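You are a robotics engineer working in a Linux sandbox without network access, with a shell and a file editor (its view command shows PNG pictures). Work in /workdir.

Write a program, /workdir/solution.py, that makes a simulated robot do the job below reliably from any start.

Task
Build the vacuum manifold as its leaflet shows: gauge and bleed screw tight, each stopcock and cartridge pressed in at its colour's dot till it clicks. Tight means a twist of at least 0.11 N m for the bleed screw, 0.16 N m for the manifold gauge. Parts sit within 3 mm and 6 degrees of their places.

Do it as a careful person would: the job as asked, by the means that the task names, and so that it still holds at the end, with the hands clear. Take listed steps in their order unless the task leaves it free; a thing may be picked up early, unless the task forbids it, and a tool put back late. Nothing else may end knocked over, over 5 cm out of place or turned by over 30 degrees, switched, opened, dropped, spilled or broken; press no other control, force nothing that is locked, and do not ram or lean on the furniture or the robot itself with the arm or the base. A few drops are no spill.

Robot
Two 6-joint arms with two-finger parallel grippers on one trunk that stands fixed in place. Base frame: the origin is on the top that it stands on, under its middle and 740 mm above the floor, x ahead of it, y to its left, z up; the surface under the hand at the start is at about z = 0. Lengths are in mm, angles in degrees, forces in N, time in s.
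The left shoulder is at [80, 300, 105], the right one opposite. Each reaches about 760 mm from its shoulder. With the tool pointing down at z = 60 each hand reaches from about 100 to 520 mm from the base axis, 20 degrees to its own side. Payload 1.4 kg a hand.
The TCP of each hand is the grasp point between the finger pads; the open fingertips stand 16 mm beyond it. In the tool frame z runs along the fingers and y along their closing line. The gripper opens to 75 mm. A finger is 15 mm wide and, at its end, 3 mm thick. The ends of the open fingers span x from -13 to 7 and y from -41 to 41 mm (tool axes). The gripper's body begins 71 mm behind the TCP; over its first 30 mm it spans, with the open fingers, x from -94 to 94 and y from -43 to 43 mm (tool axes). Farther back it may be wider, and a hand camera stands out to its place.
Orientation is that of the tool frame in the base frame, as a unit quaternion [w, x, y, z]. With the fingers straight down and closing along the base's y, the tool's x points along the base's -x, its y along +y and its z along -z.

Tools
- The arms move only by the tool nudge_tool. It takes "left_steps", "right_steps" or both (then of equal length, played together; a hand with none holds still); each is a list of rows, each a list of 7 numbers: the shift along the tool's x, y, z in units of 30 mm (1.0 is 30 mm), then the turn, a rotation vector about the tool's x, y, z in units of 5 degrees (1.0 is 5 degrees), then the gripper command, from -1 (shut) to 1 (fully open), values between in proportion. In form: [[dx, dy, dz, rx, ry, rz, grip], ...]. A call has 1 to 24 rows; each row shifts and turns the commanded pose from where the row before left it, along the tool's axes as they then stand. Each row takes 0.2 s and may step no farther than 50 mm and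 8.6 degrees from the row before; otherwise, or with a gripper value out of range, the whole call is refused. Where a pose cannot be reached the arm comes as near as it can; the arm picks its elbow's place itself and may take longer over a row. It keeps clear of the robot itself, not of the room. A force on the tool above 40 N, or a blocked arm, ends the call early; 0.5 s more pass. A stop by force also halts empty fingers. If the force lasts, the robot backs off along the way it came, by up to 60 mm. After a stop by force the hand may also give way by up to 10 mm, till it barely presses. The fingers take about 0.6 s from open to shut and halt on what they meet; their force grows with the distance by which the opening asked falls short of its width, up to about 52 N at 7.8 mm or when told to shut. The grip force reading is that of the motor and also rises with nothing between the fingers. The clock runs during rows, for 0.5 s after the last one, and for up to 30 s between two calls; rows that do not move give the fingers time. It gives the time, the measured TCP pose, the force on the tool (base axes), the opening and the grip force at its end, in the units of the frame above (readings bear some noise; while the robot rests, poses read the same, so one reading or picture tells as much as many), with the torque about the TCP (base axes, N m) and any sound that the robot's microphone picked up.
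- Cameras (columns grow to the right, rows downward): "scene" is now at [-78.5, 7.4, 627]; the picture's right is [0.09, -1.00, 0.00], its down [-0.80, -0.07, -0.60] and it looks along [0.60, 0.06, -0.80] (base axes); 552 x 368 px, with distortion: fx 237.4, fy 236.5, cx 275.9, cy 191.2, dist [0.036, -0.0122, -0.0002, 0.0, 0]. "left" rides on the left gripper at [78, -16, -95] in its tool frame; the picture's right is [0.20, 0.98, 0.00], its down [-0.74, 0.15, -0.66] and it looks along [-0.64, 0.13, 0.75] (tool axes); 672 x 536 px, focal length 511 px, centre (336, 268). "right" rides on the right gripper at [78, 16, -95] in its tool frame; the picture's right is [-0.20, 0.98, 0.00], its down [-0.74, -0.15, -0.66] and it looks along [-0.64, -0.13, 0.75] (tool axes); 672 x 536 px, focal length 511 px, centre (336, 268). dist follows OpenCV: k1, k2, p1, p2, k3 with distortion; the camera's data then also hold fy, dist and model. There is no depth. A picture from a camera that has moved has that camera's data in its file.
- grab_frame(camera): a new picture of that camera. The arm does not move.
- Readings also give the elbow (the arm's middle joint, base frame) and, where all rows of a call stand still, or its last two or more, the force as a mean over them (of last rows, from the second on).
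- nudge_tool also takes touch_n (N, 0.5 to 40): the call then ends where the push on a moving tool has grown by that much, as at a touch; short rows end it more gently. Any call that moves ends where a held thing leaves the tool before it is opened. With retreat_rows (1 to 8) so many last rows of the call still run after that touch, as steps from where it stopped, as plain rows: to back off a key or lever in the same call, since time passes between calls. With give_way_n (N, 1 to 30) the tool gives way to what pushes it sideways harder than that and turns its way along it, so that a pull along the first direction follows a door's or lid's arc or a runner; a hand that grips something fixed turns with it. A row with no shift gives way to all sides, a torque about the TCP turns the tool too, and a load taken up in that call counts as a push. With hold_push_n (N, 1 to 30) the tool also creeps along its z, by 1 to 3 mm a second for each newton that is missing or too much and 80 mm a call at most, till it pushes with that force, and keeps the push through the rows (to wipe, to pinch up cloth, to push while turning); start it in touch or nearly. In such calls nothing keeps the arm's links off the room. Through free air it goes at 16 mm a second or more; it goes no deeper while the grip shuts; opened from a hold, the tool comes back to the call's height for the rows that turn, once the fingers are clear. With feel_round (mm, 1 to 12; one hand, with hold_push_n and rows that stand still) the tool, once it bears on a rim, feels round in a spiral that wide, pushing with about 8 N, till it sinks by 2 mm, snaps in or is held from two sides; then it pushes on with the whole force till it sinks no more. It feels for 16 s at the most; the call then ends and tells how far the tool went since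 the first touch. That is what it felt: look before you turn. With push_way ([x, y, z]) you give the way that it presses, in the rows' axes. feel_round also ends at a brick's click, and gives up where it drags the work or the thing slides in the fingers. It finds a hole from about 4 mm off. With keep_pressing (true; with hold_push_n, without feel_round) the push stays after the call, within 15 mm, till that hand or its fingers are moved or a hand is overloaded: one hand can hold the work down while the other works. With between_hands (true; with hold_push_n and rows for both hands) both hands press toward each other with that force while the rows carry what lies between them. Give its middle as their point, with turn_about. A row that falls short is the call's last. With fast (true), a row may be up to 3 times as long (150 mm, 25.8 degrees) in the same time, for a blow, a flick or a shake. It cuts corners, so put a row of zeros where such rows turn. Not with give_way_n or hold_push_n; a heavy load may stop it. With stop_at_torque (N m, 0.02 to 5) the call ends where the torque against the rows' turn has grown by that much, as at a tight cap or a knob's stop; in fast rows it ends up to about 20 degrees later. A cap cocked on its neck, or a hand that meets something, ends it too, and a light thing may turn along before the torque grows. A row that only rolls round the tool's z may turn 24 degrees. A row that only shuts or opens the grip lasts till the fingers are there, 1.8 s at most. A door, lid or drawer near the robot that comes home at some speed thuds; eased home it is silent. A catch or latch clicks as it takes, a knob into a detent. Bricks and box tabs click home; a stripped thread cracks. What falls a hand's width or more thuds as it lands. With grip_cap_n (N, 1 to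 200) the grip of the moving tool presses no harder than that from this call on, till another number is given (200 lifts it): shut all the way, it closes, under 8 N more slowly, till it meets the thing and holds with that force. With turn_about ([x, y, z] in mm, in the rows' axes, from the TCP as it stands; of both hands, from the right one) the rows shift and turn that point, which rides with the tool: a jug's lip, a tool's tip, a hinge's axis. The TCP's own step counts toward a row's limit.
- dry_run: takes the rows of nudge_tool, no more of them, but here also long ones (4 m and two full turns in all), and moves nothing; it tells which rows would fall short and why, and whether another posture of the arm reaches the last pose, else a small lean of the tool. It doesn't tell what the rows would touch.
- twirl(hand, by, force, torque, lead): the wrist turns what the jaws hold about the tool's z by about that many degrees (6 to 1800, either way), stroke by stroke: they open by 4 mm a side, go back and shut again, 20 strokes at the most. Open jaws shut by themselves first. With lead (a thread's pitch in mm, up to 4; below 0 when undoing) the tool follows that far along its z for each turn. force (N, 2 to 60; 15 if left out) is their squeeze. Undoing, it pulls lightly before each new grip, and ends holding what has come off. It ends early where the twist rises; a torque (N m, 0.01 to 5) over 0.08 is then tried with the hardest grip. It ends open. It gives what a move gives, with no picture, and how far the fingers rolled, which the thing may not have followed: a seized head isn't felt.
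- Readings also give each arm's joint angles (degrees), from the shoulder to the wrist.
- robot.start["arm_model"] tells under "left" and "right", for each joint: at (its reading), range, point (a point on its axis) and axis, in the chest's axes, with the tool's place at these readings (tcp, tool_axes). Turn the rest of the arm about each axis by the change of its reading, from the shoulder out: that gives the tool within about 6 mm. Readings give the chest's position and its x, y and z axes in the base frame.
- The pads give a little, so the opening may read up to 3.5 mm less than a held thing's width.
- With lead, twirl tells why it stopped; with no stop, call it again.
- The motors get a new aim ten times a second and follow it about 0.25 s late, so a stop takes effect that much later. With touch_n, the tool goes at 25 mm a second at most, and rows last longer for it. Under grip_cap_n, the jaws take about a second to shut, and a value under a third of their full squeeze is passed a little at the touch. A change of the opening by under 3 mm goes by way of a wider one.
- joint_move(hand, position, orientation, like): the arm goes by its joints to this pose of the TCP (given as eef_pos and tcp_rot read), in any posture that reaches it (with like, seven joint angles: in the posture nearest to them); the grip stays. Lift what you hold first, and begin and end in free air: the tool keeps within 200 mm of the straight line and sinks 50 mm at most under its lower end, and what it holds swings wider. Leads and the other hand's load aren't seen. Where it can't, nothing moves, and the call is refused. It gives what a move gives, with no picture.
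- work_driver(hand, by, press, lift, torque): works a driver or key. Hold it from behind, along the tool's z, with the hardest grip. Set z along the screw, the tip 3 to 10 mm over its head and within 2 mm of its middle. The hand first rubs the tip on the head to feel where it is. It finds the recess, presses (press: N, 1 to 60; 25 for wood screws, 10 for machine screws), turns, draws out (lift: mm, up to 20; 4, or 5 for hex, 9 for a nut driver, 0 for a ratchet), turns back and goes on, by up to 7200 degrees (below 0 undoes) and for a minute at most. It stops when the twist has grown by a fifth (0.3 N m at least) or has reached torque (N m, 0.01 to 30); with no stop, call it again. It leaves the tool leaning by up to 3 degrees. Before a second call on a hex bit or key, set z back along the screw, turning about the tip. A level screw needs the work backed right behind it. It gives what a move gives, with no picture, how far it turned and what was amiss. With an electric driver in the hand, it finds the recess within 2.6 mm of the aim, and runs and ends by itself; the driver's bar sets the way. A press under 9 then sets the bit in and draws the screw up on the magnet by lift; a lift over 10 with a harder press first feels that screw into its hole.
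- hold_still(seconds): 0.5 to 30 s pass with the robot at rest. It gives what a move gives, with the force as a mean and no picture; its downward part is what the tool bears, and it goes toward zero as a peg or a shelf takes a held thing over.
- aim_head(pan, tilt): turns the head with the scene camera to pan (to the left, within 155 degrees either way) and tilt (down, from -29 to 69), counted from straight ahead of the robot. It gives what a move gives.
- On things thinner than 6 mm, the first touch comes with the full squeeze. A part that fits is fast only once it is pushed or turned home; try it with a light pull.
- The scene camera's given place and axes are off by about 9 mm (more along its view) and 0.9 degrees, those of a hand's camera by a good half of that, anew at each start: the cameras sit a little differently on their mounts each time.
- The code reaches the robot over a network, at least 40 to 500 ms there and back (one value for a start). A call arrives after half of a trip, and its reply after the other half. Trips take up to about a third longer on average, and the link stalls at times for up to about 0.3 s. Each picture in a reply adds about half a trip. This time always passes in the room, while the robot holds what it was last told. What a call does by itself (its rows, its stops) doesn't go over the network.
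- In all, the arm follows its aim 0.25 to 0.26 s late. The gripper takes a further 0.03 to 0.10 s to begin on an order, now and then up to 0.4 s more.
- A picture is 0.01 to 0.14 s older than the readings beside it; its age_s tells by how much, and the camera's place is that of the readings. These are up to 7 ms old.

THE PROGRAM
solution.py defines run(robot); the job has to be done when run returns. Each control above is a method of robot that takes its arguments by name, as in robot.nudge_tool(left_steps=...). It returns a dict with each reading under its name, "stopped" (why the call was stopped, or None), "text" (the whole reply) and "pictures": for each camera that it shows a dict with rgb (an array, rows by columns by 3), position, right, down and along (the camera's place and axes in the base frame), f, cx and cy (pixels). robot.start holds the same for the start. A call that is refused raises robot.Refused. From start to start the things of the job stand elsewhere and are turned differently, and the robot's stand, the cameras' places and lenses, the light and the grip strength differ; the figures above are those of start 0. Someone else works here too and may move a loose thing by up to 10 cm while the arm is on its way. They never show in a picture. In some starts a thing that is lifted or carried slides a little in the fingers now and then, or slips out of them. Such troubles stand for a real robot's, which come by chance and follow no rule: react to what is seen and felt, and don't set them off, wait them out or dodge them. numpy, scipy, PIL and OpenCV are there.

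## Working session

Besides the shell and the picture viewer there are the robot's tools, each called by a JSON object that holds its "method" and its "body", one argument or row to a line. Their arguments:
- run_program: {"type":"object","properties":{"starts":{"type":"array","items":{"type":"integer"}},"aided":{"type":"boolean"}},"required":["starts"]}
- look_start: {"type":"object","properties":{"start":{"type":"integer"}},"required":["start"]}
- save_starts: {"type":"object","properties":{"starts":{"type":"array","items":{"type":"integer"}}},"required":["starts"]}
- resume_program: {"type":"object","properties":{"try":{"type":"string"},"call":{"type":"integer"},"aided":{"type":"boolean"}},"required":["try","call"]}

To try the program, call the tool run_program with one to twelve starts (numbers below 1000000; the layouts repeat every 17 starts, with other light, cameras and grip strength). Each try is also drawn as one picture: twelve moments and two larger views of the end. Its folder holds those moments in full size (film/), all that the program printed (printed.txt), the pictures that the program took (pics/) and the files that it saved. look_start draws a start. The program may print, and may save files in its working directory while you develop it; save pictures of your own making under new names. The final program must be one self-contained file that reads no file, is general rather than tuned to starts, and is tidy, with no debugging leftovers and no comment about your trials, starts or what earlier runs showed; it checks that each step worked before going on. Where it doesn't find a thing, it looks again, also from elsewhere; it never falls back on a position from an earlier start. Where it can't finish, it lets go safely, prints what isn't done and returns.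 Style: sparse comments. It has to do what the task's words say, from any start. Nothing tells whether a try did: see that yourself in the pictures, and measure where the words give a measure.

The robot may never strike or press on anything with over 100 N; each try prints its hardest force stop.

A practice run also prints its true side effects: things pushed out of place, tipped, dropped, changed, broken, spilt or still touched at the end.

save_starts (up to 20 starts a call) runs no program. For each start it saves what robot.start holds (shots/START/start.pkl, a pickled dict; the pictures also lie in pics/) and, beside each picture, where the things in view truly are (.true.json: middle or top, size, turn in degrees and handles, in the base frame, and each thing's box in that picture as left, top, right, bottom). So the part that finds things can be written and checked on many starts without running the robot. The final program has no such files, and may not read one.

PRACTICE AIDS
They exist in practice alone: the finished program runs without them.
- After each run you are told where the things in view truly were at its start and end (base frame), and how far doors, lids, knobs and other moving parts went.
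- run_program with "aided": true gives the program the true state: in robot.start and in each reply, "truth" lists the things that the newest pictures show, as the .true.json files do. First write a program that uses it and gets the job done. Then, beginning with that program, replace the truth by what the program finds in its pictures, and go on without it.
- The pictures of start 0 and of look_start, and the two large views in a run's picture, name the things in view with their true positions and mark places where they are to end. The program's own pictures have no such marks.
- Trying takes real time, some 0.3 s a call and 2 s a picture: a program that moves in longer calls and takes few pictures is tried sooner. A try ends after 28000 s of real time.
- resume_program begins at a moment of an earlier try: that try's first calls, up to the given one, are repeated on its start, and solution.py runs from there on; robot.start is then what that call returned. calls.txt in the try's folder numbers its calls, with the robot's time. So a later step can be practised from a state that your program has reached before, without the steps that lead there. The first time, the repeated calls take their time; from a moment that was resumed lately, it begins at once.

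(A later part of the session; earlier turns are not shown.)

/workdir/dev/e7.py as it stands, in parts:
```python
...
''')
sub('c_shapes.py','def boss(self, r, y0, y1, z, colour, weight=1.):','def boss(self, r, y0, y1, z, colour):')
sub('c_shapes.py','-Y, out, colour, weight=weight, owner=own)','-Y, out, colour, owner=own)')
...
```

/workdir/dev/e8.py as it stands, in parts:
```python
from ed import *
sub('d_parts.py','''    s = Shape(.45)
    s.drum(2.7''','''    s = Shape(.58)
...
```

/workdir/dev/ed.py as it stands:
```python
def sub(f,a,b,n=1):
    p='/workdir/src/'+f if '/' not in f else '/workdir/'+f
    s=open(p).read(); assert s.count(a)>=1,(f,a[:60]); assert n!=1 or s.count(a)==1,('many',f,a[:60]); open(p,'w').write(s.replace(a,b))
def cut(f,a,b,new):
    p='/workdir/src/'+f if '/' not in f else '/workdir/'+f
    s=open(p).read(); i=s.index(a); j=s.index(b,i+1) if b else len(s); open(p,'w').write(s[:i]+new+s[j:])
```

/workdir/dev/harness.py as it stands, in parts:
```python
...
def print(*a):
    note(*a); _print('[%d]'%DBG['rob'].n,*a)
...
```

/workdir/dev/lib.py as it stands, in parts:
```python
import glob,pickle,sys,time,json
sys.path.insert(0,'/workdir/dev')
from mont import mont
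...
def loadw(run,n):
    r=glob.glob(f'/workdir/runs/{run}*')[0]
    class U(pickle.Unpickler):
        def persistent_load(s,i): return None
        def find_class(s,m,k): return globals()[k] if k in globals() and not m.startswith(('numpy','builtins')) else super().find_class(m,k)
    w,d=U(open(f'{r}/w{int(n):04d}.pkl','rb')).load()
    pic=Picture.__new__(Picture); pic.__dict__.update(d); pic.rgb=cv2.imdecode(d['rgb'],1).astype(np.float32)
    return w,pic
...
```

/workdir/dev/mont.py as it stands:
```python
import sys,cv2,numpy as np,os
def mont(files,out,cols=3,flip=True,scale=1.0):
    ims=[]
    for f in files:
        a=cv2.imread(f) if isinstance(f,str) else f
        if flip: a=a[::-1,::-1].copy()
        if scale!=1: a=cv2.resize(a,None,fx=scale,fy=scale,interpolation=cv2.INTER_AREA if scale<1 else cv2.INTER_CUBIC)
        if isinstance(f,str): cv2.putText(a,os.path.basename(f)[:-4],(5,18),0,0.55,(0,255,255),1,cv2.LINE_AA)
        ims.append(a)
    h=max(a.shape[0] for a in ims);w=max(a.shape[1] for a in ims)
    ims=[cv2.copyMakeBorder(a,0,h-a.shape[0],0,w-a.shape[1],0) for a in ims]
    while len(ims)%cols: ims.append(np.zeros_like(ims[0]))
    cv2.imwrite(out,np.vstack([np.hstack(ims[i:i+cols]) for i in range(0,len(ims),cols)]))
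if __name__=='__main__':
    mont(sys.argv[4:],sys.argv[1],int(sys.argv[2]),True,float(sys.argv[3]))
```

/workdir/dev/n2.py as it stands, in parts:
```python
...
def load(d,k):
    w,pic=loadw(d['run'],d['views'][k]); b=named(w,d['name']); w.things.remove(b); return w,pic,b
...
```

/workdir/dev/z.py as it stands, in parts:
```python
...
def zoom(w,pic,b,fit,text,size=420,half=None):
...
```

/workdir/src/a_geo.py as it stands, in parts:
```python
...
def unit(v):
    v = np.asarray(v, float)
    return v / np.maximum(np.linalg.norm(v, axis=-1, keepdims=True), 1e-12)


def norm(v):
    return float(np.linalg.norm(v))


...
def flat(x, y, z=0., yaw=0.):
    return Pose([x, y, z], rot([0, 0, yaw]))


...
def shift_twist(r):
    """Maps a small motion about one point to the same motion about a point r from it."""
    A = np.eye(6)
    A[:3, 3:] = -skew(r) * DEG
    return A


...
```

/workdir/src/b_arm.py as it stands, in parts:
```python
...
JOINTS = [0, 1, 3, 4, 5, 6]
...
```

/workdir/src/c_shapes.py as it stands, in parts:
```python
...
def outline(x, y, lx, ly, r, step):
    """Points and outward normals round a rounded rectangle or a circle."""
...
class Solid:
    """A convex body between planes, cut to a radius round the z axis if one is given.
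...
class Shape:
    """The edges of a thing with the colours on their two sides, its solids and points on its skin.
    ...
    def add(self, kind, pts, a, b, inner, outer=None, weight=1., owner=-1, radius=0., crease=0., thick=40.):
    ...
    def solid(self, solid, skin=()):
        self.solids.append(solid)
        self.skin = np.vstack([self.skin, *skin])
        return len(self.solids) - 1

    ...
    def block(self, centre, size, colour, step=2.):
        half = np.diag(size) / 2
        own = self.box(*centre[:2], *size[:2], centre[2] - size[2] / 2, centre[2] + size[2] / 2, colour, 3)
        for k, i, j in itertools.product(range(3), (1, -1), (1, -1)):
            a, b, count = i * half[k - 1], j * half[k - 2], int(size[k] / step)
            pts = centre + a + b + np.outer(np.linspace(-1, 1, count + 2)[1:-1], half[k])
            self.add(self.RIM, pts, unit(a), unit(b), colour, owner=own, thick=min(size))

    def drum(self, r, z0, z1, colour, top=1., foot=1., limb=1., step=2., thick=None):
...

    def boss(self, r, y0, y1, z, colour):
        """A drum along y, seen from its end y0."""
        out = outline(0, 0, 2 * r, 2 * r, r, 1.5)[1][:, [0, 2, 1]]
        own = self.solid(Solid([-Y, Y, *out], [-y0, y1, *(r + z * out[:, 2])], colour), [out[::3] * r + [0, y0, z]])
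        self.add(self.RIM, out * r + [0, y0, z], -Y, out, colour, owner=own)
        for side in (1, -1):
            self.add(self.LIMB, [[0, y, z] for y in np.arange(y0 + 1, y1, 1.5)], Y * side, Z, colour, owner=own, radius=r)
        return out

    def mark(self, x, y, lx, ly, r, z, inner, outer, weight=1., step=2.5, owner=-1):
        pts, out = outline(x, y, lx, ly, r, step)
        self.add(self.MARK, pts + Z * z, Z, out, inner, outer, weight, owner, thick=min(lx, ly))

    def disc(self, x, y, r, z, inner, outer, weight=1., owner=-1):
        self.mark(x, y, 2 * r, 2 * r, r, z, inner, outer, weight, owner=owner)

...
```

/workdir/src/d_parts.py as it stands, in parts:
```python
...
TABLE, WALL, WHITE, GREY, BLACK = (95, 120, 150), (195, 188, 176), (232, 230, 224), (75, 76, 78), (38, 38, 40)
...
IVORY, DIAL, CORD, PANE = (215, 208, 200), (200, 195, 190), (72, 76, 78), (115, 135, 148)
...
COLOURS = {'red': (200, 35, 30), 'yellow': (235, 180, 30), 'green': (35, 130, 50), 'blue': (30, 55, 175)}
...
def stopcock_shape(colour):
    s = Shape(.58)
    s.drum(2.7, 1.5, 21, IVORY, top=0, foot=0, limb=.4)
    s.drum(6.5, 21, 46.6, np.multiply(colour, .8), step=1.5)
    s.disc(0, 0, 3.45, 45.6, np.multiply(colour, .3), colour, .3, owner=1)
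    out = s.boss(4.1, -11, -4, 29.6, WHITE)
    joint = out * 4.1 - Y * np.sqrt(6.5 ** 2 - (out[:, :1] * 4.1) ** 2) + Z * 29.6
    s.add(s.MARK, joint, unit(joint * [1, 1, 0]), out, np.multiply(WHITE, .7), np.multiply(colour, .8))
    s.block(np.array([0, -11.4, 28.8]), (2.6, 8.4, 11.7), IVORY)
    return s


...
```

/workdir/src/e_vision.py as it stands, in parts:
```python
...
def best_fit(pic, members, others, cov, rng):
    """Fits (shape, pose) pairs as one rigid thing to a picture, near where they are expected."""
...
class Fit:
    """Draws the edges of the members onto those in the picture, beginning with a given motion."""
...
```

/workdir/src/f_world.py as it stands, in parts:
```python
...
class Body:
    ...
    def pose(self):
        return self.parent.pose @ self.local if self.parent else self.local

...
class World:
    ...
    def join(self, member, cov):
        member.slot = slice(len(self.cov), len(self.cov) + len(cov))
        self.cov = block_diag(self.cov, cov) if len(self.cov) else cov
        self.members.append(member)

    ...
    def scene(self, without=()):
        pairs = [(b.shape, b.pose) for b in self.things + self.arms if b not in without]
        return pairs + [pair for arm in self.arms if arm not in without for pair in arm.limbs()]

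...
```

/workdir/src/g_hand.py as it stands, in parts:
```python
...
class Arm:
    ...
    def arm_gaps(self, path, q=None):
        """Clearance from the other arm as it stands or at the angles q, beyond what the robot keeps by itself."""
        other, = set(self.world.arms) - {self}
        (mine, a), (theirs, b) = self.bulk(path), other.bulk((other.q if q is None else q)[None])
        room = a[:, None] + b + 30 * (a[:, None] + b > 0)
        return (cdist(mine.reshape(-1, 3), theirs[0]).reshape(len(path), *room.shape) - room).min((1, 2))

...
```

View /workdir/v/a.png

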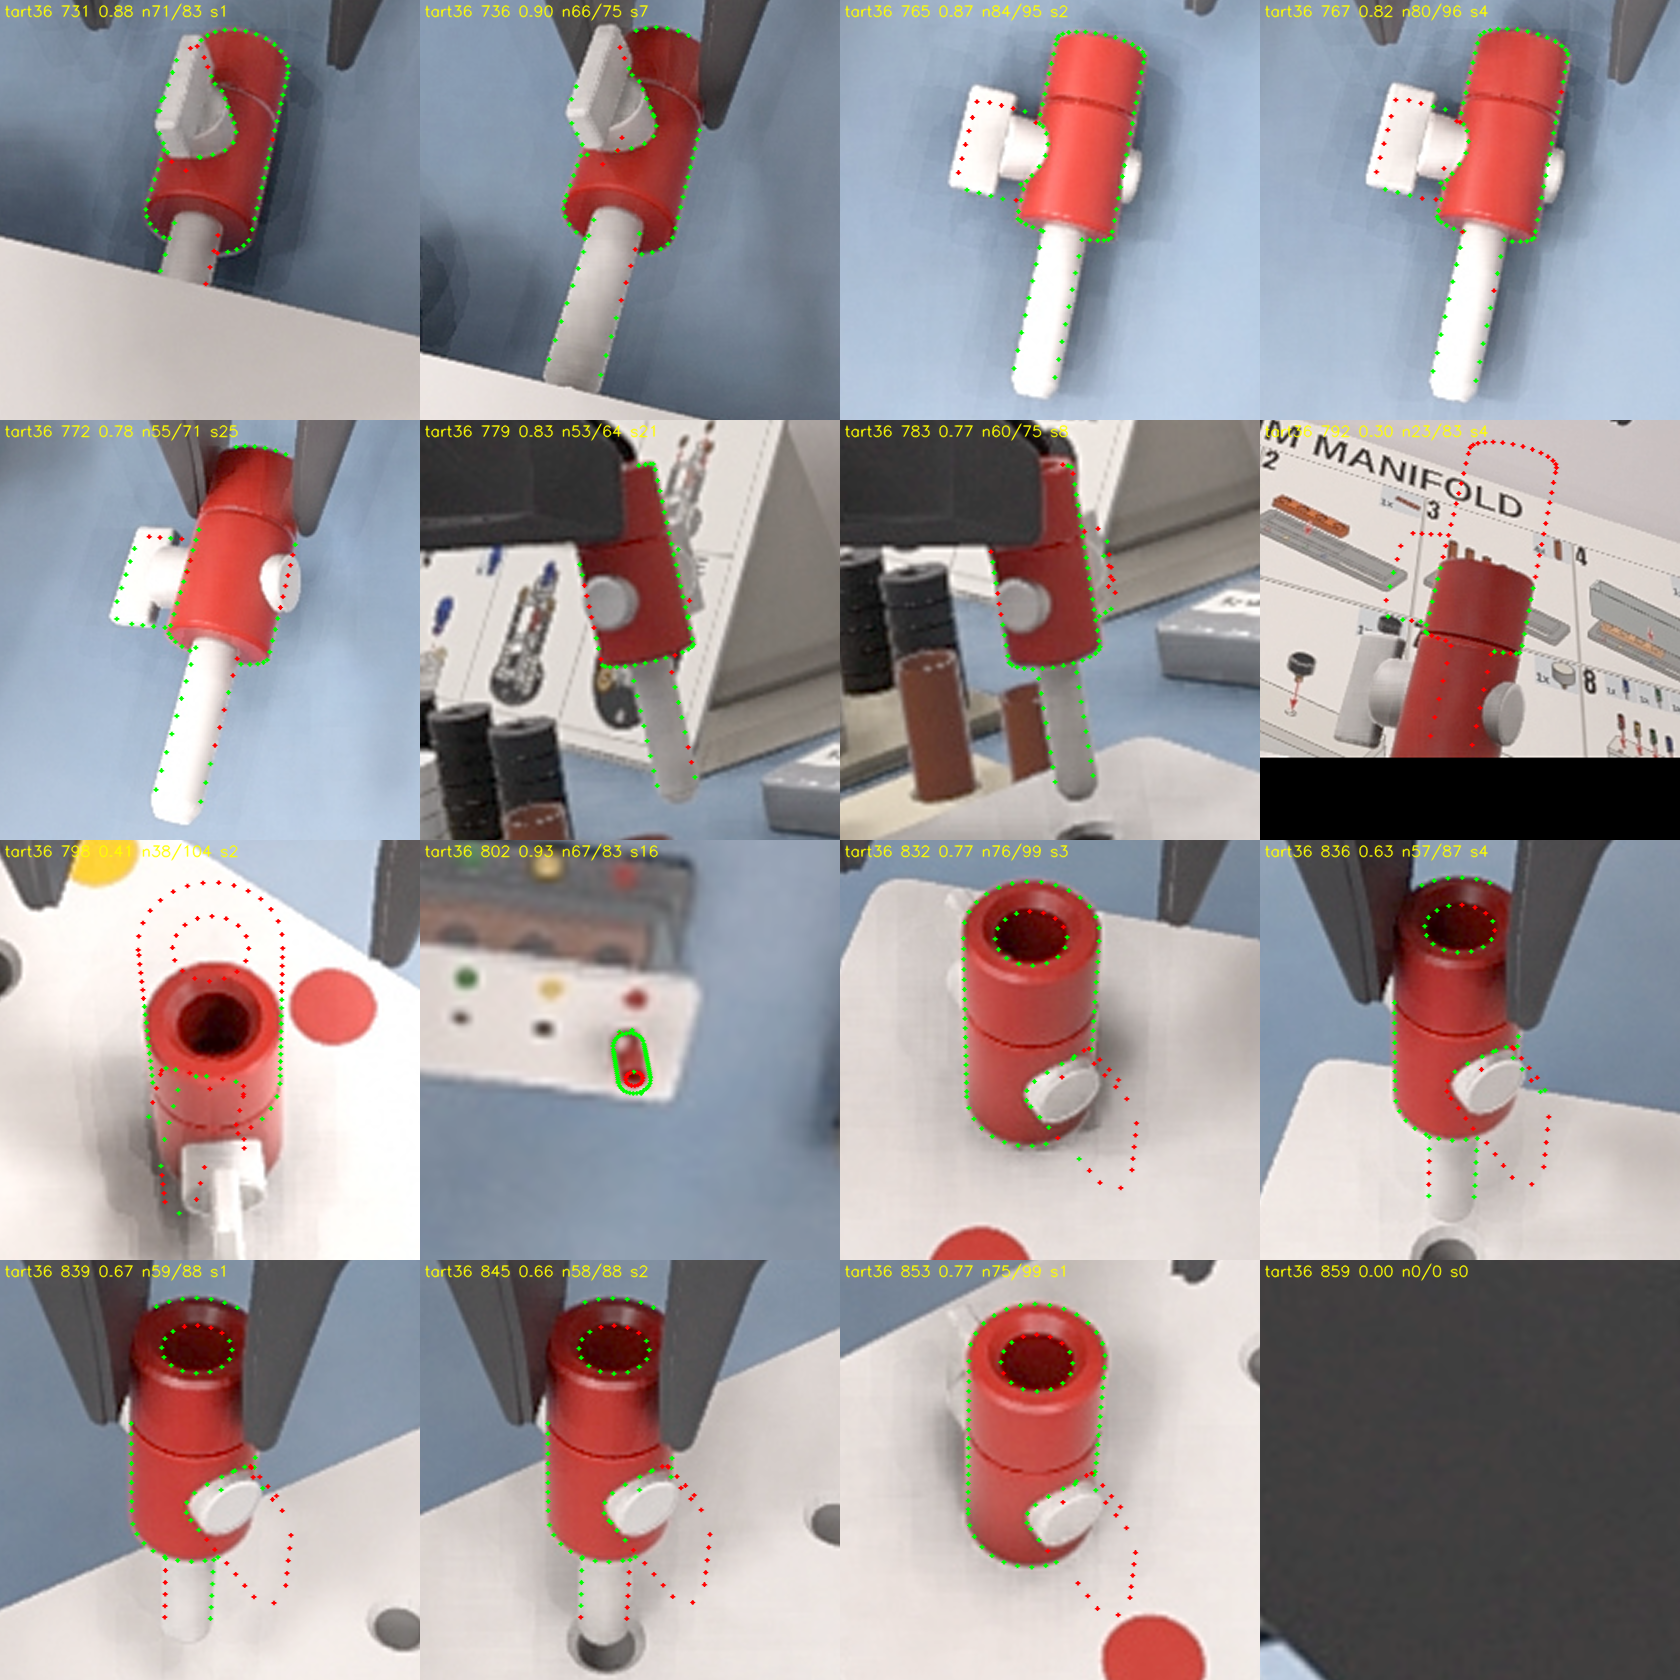

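```bash
cd /workdir; cat > /tmp/p.py <<'E'
import sys; sys.path.insert(0,'/workdir/dev')
from ed import *
cut('c_shapes.py','    def boss(','    def mark(','''    def boss(self, r, end, z, wall, colour, wall_colour):
        """A drum along y that stands out of a round wall as far as its end."""
        way, out = Y * np.sign(end), outline(0, 0, 2 * r, 2 * r, r, 1.5)[1][:, [0, 2, 1]]
        rim, joint = (out * r + Z * z + way * y for y in (abs(end), np.sqrt(wall ** 2 - (out[:, :1] * r) ** 2)))
        own = self.solid(Solid([way, -way, *out], [abs(end), -r, *(r + z * out[:, 2])], colour), [rim[::3]])
        self.add(self.RIM, rim, way, out, colour, owner=own)
        self.add(self.MARK, joint, unit(joint * [1, 1, 0]), out, np.multiply(colour, .7), wall_colour)
        for side in (1, -1):
            axis = Z * z + way * np.arange(abs(end) - 1, r, -1.5)[:, None]
            self.add(self.LIMB, axis, Y * side, Z, colour, owner=own, radius=r)

''')
cut('d_parts.py','    out = s.boss(4.1','    s.block(np.array([0, -11.4','''    s.boss(4.1, -11, 29.6, 6.5, WHITE, np.multiply(colour, .8))
    s.boss(3.8, 8.2, 29.6, 6.5, WHITE, np.multiply(colour, .8))
''')
E
python /tmp/p.py; cat > dev/s10.py <<'E'
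import sys; sys.path.insert(0,'/workdir/dev')
from lib import *
from z import zoom
def shape(P,colour=COLOURS['red']):
    s = Shape(.58)
    s.drum(2.7, 1.5, 21, IVORY, top=0, foot=0, limb=.4)
    s.drum(6.5, 21, 46.6, np.multiply(colour, .8), step=1.5)
    s.disc(0, 0, 3.45, 45.6, np.multiply(colour, .3), colour, .3, owner=1)
    s.boss(P['r'], -P['e'], P['z'], 6.5, WHITE, np.multiply(colour, .8))
    s.boss(P['r2'], P['e2'], P['z'], 6.5, WHITE, np.multiply(colour, .8))
    s.block(np.array([0, -(P['y0']+P['y1'])/2, (P['z0']+P['z1'])/2]), (P['t'], P['y1']-P['y0'], P['z1']-P['z0']), IVORY)
    return s
P=dict(r=4.1,e=11,z=29.6,r2=3.8,e2=8.2,y0=7.2,y1=15.6,z0=22.95,z1=34.65,t=2.6)
data=[]
import os
for run,ns in (('020_start36',(731,736,765,767,772,779,783,832,836,839,845,853,686,688,692)),('020_start39',range(649,836))):
    for n in ns:
        if not os.path.exists(f'runs/{run}/w{n:04d}.pkl'): continue
        w,pic=loadw(run,n); bs=[b for b in w.things if b.name=='red stopcock']
        if not bs or pic.grain>1 or norm(bs[0].pose.p-pic.camera.pose.p)>215: continue
        b=bs[0]; pic.pose=pic.camera.pose; others=w.scene([b]); S=shape(P)
        def cov(pose): A=shift_twist(-pose.R@(Z*30)); return A@block_diag(np.eye(3)*9,pose.R@np.diag([3,3,15.])**2@pose.R.T)@A.T
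        fs=[best_fit(pic,[(S,b.pose@flat(0,0,0,a))],others,cov(b.pose),w.rng) for a in (0,30,-30,150,180,210)]
        f=max(fs,key=lambda f:f.share)
        if f.share>.7: data.append((run,n,w,pic,b,others,f.pose,cov(f.pose))); print(run,n,' '.join('%.2f'%f.share for f in fs),flush=True)
def run_(P):
    S=shape(P); return [Fit(pic,[(S,pose)],others,cov,np.zeros(6)) for _,_,_,pic,_,others,pose,cov in data]
def score(P):
    fs=run_(P); return np.mean([f.share-.12*np.sqrt(np.mean(f.offsets[f.seen]**2))*0 for f in fs])
best=score(P); print(best)
for d in (1,.6,.4):
    for k in P:
        for sg in (1,-1):
            while True:
                Q={**P,k:P[k]+sg*d*(.4 if k in('r','r2','t','z','e2') else 1)}; v=score(Q)
                if v>best+.0007: P,best=Q,v
                else: break
    print('%.3f'%best,{k:round(v,2) for k,v in P.items()},flush=True)
fs=run_(P); idx=np.linspace(0,len(data)-1,16).astype(int)
mont([zoom(data[i][2],data[i][3],data[i][4],fs[i],'%s %d %.2f'%(data[i][0][-2:],data[i][1],fs[i].share),400) for i in idx],'/workdir/v/a.png',4,False,1)
E
time OMP_NUM_THREADS=1 python dev/s10.py
```

```text
020_start36 731 0.89 0.69 0.85 0.72 0.70 0.68
020_start36 736 0.84 0.87 0.87 0.64 0.72 0.70
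020_start36 765 0.79 0.77 0.78 0.71 0.74 0.70
020_start36 767 0.76 0.79 0.75 0.69 0.69 0.67
020_start36 772 0.80 0.45 0.84 0.64 0.63 0.43
020_start36 832 0.75 0.68 0.75 0.80 0.80 0.70
020_start36 836 0.64 0.61 0.64 0.93 0.90 0.91
020_start36 839 0.64 0.64 0.63 0.88 0.85 0.86
020_start36 845 0.66 0.64 0.65 0.86 0.87 0.87
020_start36 853 0.73 0.68 0.74 0.76 0.83 0.74
020_start39 654 0.96 0.97 0.96 0.87 0.88 0.88
020_start39 656 0.95 0.92 0.93 0.91 0.92 0.92
020_start39 662 0.92 0.93 0.92 0.72 0.76 0.76
020_start39 687 0.86 0.88 0.75 0.62 0.74 0.72
020_start39 689 0.82 0.82 0.81 0.68 0.71 0.71
020_start39 696 0.93 0.79 0.95 0.88 0.81 0.54
020_start39 703 0.82 0.71 0.85 0.86 0.70 0.56
020_start39 729 0.81 0.81 0.73 0.65 0.66 0.51
020_start39 731 0.80 0.77 0.69 0.65 0.64 0.50
020_start39 735 0.84 0.77 0.88 0.89 0.58 0.44
020_start39 739 0.85 0.80 0.87 0.66 0.85 0.61
020_start39 766 0.65 0.70 0.58 0.52 0.55 0.59
020_start39 775 0.12 0.75 0.54 0.52 0.61 0.64
020_start39 780 0.64 0.77 0.41 0.55 0.68 0.77
020_start39 806 0.89 0.89 0.89 0.68 0.76 0.76
020_start39 808 0.92 0.91 0.91 0.85 0.87 0.83
020_start39 812 0.99 0.83 0.93 0.87 0.99 0.67
020_start39 816 0.94 0.94 0.80 0.85 0.95 0.86
0.838125327379586
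0.861 {'r': 4.1, 'e': 9, 'z': 29.6, 'r2': 3.4, 'e2': 7.8, 'y0': 7.2, 'y1': 15.6, 'z0': 22.95, 'z1': 34.65, 't': 2.6}
0.861 {'r': 4.1, 'e': 9, 'z': 29.6, 'r2': 3.4, 'e2': 7.8, 'y0': 7.2, 'y1': 15.6, 'z0': 22.95, 'z1': 34.65, 't': 2.6}
0.863 {'r': 4.1, 'e': 9, 'z': 29.6, 'r2': 3.4, 'e2': 7.8, 'y0': 7.6, 'y1': 15.6, 'z0': 22.95, 'z1': 34.65, 't': 2.44}
real	2m34.207s
user	2m30.330s
sys	0m4.503s
```

View /workdir/v/a.png

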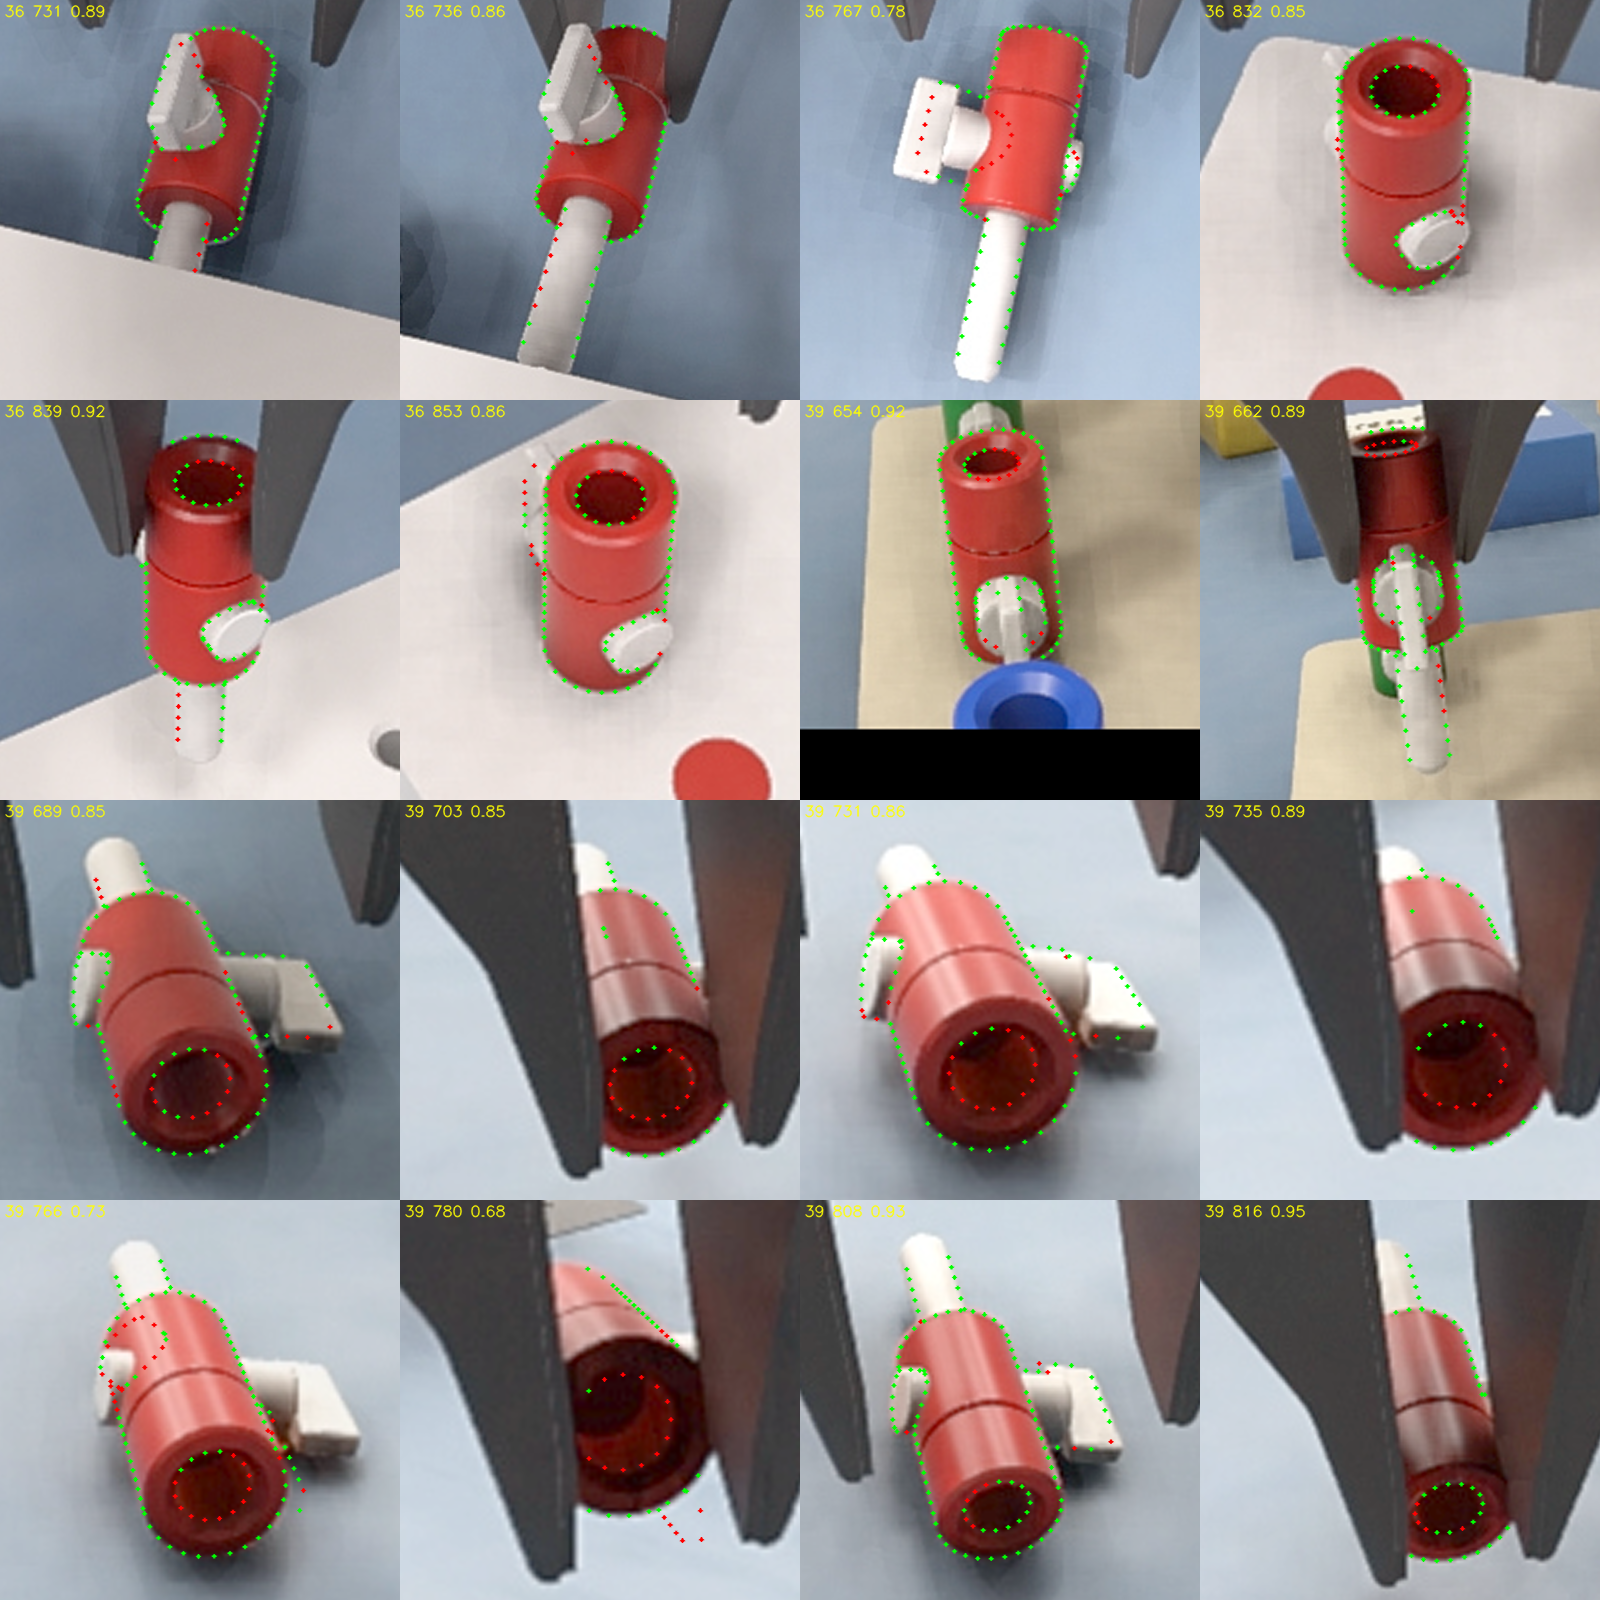

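```bash
cd /workdir; sed -i 's/^P=dict.*/P=dict(r=4.1,e=10.6,z=29.6,r2=3.6,e2=7.8,y0=10.3,y1=16.3,z0=22.6,z1=36.6,t=2.8)/' dev/s10.py; time OMP_NUM_THREADS=1 python dev/s10.py | tail -18
```

```text
020_start39 687 0.91 0.90 0.91 0.65 0.68 0.69
020_start39 689 0.91 0.91 0.92 0.68 0.71 0.69
020_start39 696 0.86 0.79 0.95 0.83 0.85 0.51
020_start39 703 0.84 0.73 0.85 0.84 0.67 0.53
020_start39 729 0.88 0.88 0.69 0.59 0.69 0.67
020_start39 731 0.85 0.85 0.69 0.61 0.63 0.63
020_start39 735 0.88 0.76 0.88 0.84 0.60 0.46
020_start39 739 0.85 0.75 0.63 0.65 0.86 0.62
020_start39 775 0.39 0.63 0.33 0.51 0.64 0.77
020_start39 780 0.48 0.78 0.41 0.49 0.65 0.73
020_start39 806 0.92 0.92 0.94 0.71 0.71 0.72
020_start39 808 0.94 0.93 0.94 0.80 0.82 0.84
020_start39 812 0.99 0.70 0.88 0.88 0.85 0.66
020_start39 816 0.95 0.95 0.80 0.86 0.94 0.96
0.8886757405904601
0.889 {'r': 4.1, 'e': 10.6, 'z': 29.6, 'r2': 3.6, 'e2': 7.8, 'y0': 10.3, 'y1': 16.3, 'z0': 22.6, 'z1': 36.6, 't': 2.8}
0.895 {'r': 3.86, 'e': 11.2, 'z': 29.6, 'r2': 3.6, 'e2': 7.8, 'y0': 10.9, 'y1': 16.3, 'z0': 22.6, 'z1': 36.6, 't': 2.8}
0.898 {'r': 3.86, 'e': 10.8, 'z': 29.6, 'r2': 3.6, 'e2': 7.8, 'y0': 10.9, 'y1': 16.3, 'z0': 22.6, 'z1': 36.6, 't': 2.8}
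real	2m24.466s
user	2m20.306s
sys	0m4.518s
```

View /workdir/v/a.png

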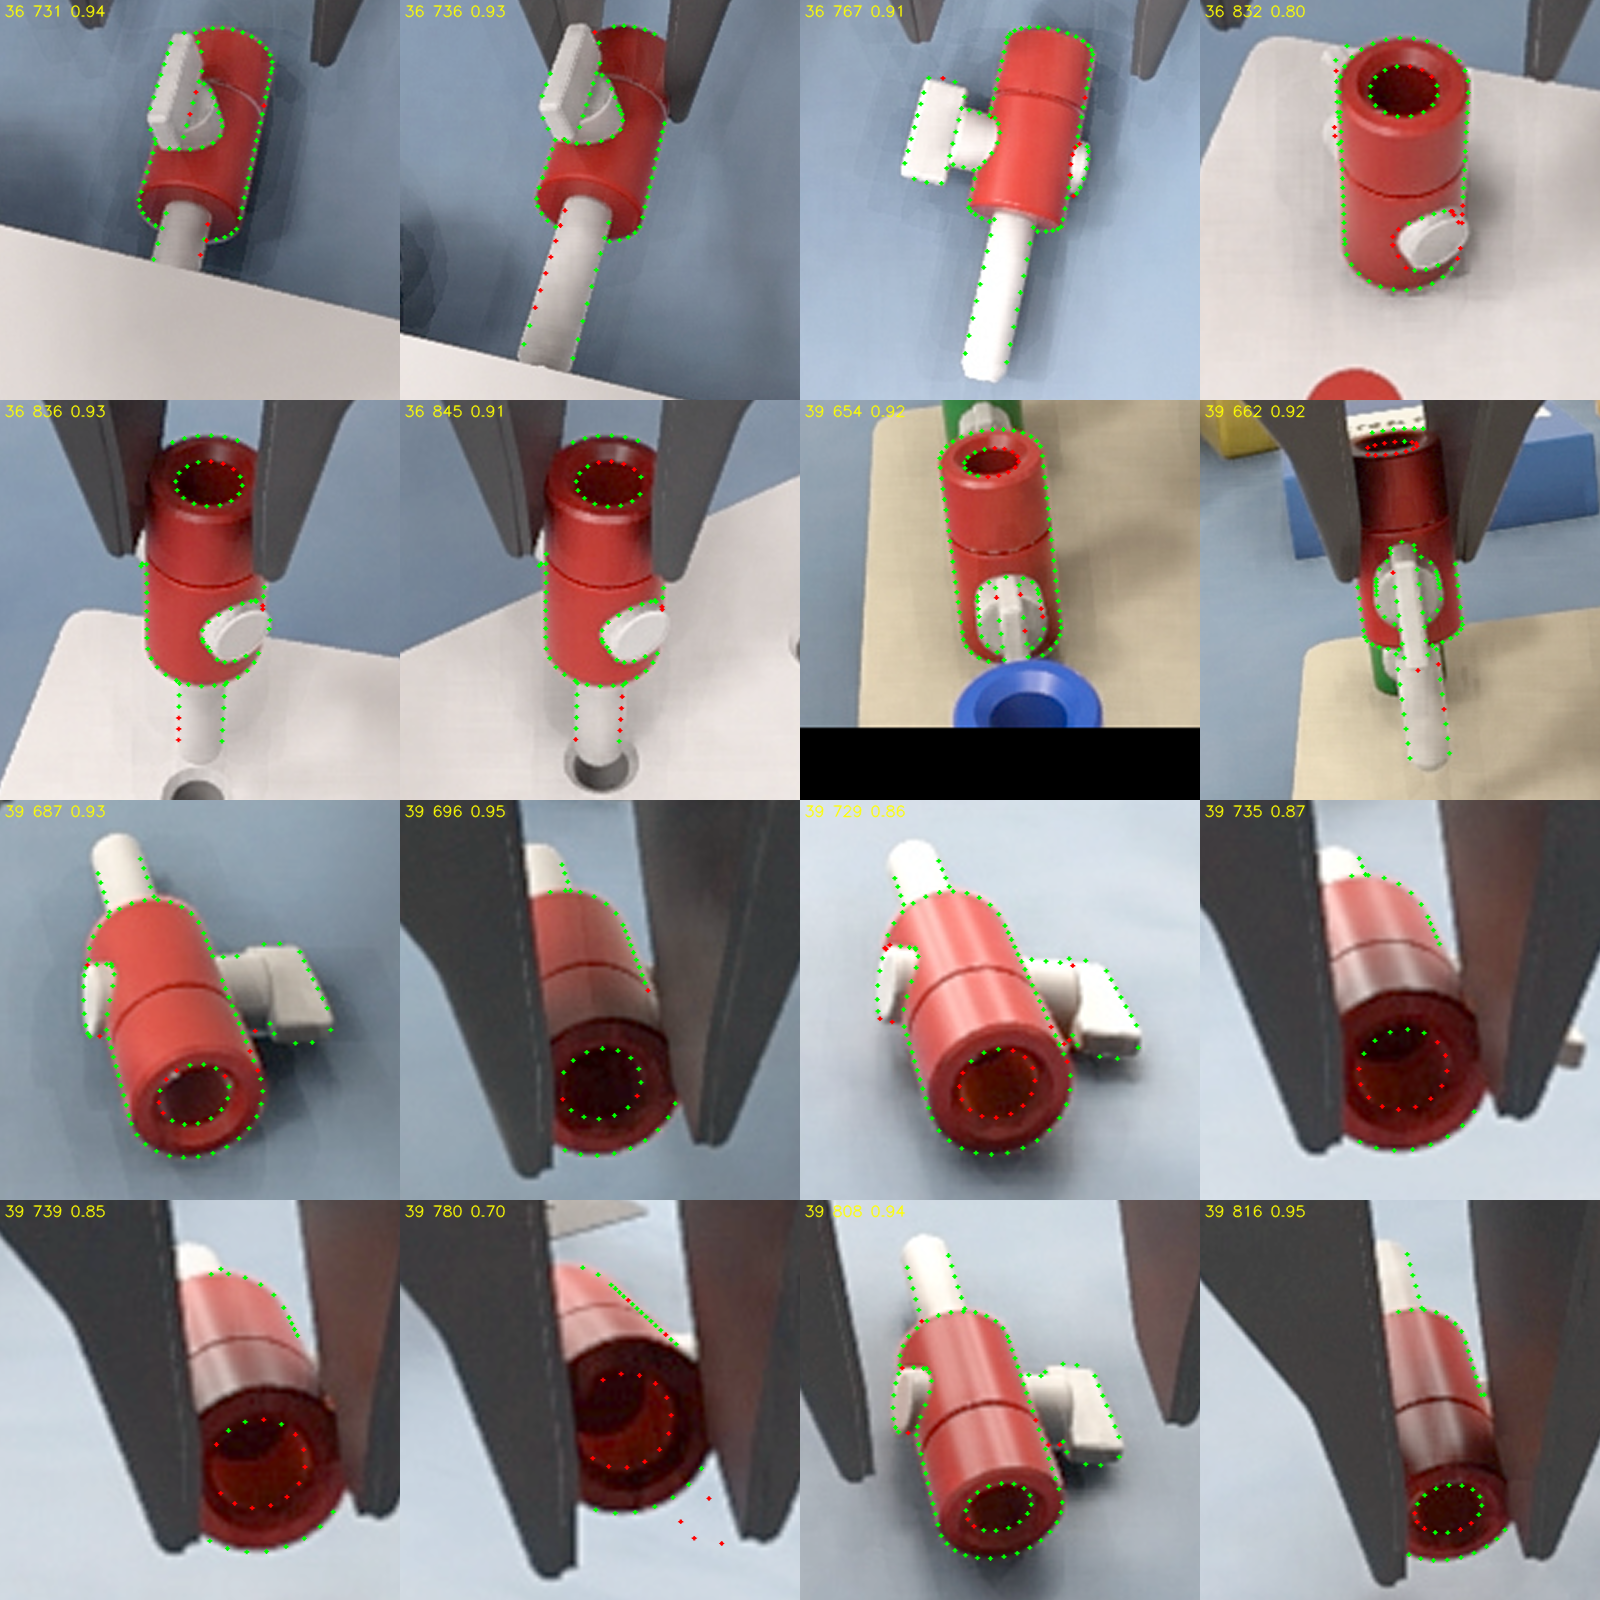

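```bash
cd /workdir; cat > /tmp/p.py <<'E'
import sys; sys.path.insert(0,'/workdir/dev')
from ed import *
cut('d_parts.py','    s.boss(4.1, -11','    return s','''    s.boss(3.95, -10.8, 29.6, 6.5, WHITE, np.multiply(colour, .8))
    s.boss(3.6, 7.8, 29.6, 6.5, WHITE, np.multiply(colour, .8))
    s.block(np.array([0, -13.5, 29.6]), (2.8, 5.6, 14), IVORY)
''')
E
python /tmp/p.py; grep -h -B3 -A3 "meet" runs/020*/notes.txt | cut -c1-330; grep -l meet runs/0*/notes.txt
```

```text
  [228] pic 228 base 0.58 n233 s3 BAD
  [232] pic 232 base 0.30 n72 s35 BAD
  [237] pic 237 base 0.30 n21 s2 BAD
  [273] <nudge_tool> right hand out of reach, approached as far as the arm can: row 21 (row 21: the arm would meet the other arm; short by 15.0 mm and 1.0 degrees)
  [274] <nudge_tool> left hand out of reach, approached as far as the arm can: row 4 (row 4: the arm would meet the other arm; short by 23.0 mm and 5.0 degrees)
  [274] the left arm fell short; trying again
  [288] examined 0.53 0.73 [248.3  21.5  60. ] 7.6 True
  [289] FOUND [249.  21.  51.] 8 true ([251.0, 24.0, 52.0], 8)
--
  [364] the screw slipped out of the left hand; trying again
  [377] pic 377 chamber 0.17 n16 s81 BAD
  [410] route 47 0.0
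  [411] <nudge_tool> right hand out of reach, approached as far as the arm can: row 21 (row 21: the arm would meet the other arm; short by 8.0 mm and 1.0 degrees)
  [412] <nudge_tool> left hand out of reach, approached as far as the arm can: row 3 (row 3: the arm would meet the other arm; short by 18.0 mm and 4.0 degrees)
  [412] the left arm fell short; trying again
  [425] pic 425 chamber 0.26 n22 s44 BAD
  [452] examined 0.62 0.19 [ 602.5 -115.8    2.9] 110.6 False
--
  [563] examined 0.61 0.53 [ 24.1 -14.4  43.8] 15.5 True
  [580] examined 0.71 0.68 [587.8 143.8  21.6] 118.3 True
  [586] examined 0.67 0.55 [551.3  14.2  46.8] 51.8 True
  [594] <nudge_tool> right hand out of reach, approached as far as the arm can: row 7 (row 7: the arm would meet the other arm; short by 8.0 mm and 1.0 degrees)
  [595] <nudge_tool> right hand out of reach, approached as far as the arm can: row 1 (row 1: the arm would meet the other arm; short by 7.0 mm and 1.0 degrees)
  [596] <nudge_tool> right hand out of reach, approached as far as the arm can: row 1 (row 1: the arm would meet the robot's body; short by 13.0 mm and 2.0 degrees)
  [597] <nudge_tool> right hand out of reach, approached as far as the arm can: row 1 (row 1: the arm would meet the other arm; short by 6.0 mm and 2.0 degrees)
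  [598] <nudge_tool> right hand out of reach, approached as far as the arm can: row 1 (row 1: the arm would meet the robot's body; short by 7.0 mm and 2.0 degrees)
  [599] <nudge_tool> right hand out of reach, approached as far as the arm can: row 1 (row 1: the arm would meet the other arm; short by 5.0 mm and 2.0 degrees)
  [599] route 73 -2.2
  [600] <nudge_tool> right hand out of reach, approached as far as the arm can: row 4 (row 4: the arm would meet the robot's body; short by 8.0 mm and 3.0 degrees)
  [600] route 49 0.3
  [601] <nudge_tool> right hand out of reach, approached as far as the arm can: row 1 (row 1: the arm would meet the robot's body; short by 13.0 mm and 2.0 degrees)
  [602] <nudge_tool> right hand out of reach, approached as far as the arm can: row 1 (row 1: the arm would meet the robot's body; short by 8.0 mm and 2.0 degrees)
  [603] <nudge_tool> right hand out of reach, approached as far as the arm can: row 1 (row 1: the arm would meet the robot's body; short by 5.0 mm and 2.0 degrees)
  [604] <nudge_tool> right hand out of reach, approached as far as the arm can: row 1 (row 1: the arm would meet the robot's body; short by 11.0 mm and 2.0 degrees)
  [605] <nudge_tool> right hand out of reach, approached as far as the arm can: row 1 (row 1: the arm would meet the robot's body; short by 6.0 mm and 2.0 degrees)
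  [606] <nudge_tool> right hand out of reach, approached as far as the arm can: row 1 (row 1: the arm would meet the robot's body; short by 14.0 mm and 2.0 degrees)
  [607] <nudge_tool> right hand out of reach, approached as far as the arm can: row 1 (row 1: the arm would meet the robot's body; short by 9.0 mm and 2.0 degrees)
  [607] route 91 7.5
  [619] examined 0.70 0.81 [ 413.5 -223.9   21.4] 89.5 True
  [620] FOUND [ 409. -222.   21.] 89 true ([408.0, -224.0, 21.0], 90)
runs/015_start1/notes.txt
runs/017_start15/notes.txt
runs/017_start16/notes.txt
runs/017_start2/notes.txt
runs/017_start5/notes.txt
runs/019_start19/notes.txt
runs/020_start36/notes.txt
runs/020_start39/notes.txt
```

```bash
cd /workdir; cat > /tmp/q.py <<'E'
import sys; sys.path.insert(0,'/workdir/dev')
from lib import *
for run in ('015_start1','017_start15','017_start16','017_start2','017_start5','019_start19','020_start36','020_start39'):
    try: log=pickle.load(open(f'runs/{run}/log.pkl','rb'))[0]
    except Exception as e: print(run,e); continue
    f=sorted(glob.glob(f'runs/{run}/w*.pkl'))
    w,_=loadw('020_start36',731)
    last=-9
    for n,name,k,r in log:
        if 'would meet' in r['text']:
            for a in w.arms: a.q=np.array(r[a.side+'_joint angles'])[JOINTS]; a.width=r[a.side+'_gripper_width']
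            L,R=w.arms
            if n>last+1 or 'other' not in r['text'] and n<598: print(run,n,'other' if 'other arm' in r['text'] else 'body', list(k)[0][:5],'gap %.0f'%L.arm_gaps(L.q[None])[0],'L',L.q.round(),np.round(r['left_eef_pos']),'R',R.q.round(),np.round(r['right_eef_pos']))
            last=n
E
python /tmp/q.py
```

```text
015_start1 53 other right gap 1 L [ 56.  34.  73.  72.  89. -34.] [293. -10.  68.] R [ 28. -11.  98.  81.  83. -40.] [ 268. -200.  194.]
017_start15 51 other left_ gap 19 L [  9. -19.  89.  81.  87.  -1.] [277. 260. 265.] R [ 67.  42.  58.  73.  90. -27.] [253.  95.  74.]
017_start16 56 other left_ gap -6 L [ 45.  27.  90.  68.  86. -39.] [305.  76.  47.] R [56.  3. 84. 80. 91.  1.] [224. -62. 200.]
017_start16 69 other left_ gap -11 L [ 46.  24.  94.  64.  89. -37.] [304.  78.  47.] R [56.  3. 83. 80. 91.  1.] [225. -61. 201.]
017_start16 105 other left_ gap -12 L [ 46.  21.  96.  63.  89. -36.] [302.  79.  56.] R [56.  3. 83. 79. 91.  1.] [226. -59. 202.]
017_start16 127 other right gap -14 L [ 48.  21.  93.  65.  90. -36.] [302.  70.  68.] R [56.  1. 84. 81. 91.  1.] [219. -68. 205.]
017_start2 55 other left_ gap -14 L [ 52.  17. 100.  65.  90. -37.] [265.  77.  63.] R [ 52.  -3.  87.  80.  81. -21.] [217. -82. 212.]
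017_start2 58 other left_ gap -15 L [ 53.  17. 100.  65.  90. -37.] [265.  77.  63.] R [ 52.  -3.  87.  80.  81. -21.] [217. -82. 213.]
017_start2 65 other left_ gap -12 L [ 53.  17. 103.  62.  90. -37.] [262.  77.  51.] R [ 52.  -3.  87.  80.  81. -21.] [217. -81. 213.]
017_start2 68 other left_ gap -15 L [ 52.  17.  99.  69.  91. -37.] [260.  89.  70.] R [ 52.  -3.  87.  81.  81. -21.] [216. -81. 213.]
017_start2 72 other left_ gap -17 L [ 52.  17.  98.  70.  92. -37.] [260.  91.  72.] R [ 52.  -3.  87.  81.  81. -21.] [216. -81. 213.]
017_start2 87 other left_ gap -6 L [ 50.  20.  98.  77.  96. -37.] [263. 130.  74.] R [ 52.  -3.  86.  81.  81. -21.] [216. -81. 213.]
017_start2 97 other left_ gap -14 L [ 52.  15.  97.  82. 108. -33.] [270. 148. 116.] R [ 52.  -3.  86.  81.  81. -21.] [216. -80. 213.]
017_start2 110 other left_ gap -8 L [ 53.  14. 104.  70. 108. -33.] [276. 134.  83.] R [ 52.  -3.  86.  81.  81. -21.] [216. -80. 213.]
017_start2 112 other left_ gap -17 L [ 52.  16.  98.  74. 106. -34.] [283. 126.  96.] R [ 52.  -3.  86.  81.  81. -21.] [216. -80. 213.]
017_start2 129 other left_ gap -8 L [ 52.  13. 101.  75. 111. -33.] [284. 146. 104.] R [ 52.  -3.  86.  81.  81. -21.] [216. -80. 213.]
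017_start2 137 other right gap -11 L [ 54.  19.  96.  67.  91. -38.] [267.  66.  70.] R [ 45.  -5.  89.  80.  82. -18.] [ 235. -107.  213.]
017_start5 51 other right gap -11 L [ 47.  23.  90.  66.  90. -45.] [317.  68.  65.] R [51.  1. 82. 80. 92.  1.] [244. -82. 212.]
019_start19 424 other left_ gap 4 L [ 79.  44.  45.  75. 112.  56.] [ 183. -176.  121.] R [ -0. -14.  96.  73.  88.   5.] [ 313. -292.  219.]
020_start36 273 other right gap 45 L [  1. -12.  95.  74.  91.   1.] [313. 298. 214.] R [81. 28. 80. 31. 90.  7.] [131. 217. 110.]
020_start36 411 other right gap 34 L [  1. -12.  95.  74.  91.   1.] [312. 297. 215.] R [83. 28. 77. 31. 93.  6.] [130. 228. 133.]
020_start39 594 other right gap 61 L [ -4. -12.  95.  51.  88.  -4.] [402. 321. 253.] R [ 80.  43.  57.  51.  77. -29.] [140. 230.  84.]
020_start39 596 body right gap 59 L [ -4. -12.  95.  51.  88.  -4.] [402. 321. 253.] R [ 80.  43.  57.  50.  77. -28.] [140. 234.  86.]
```

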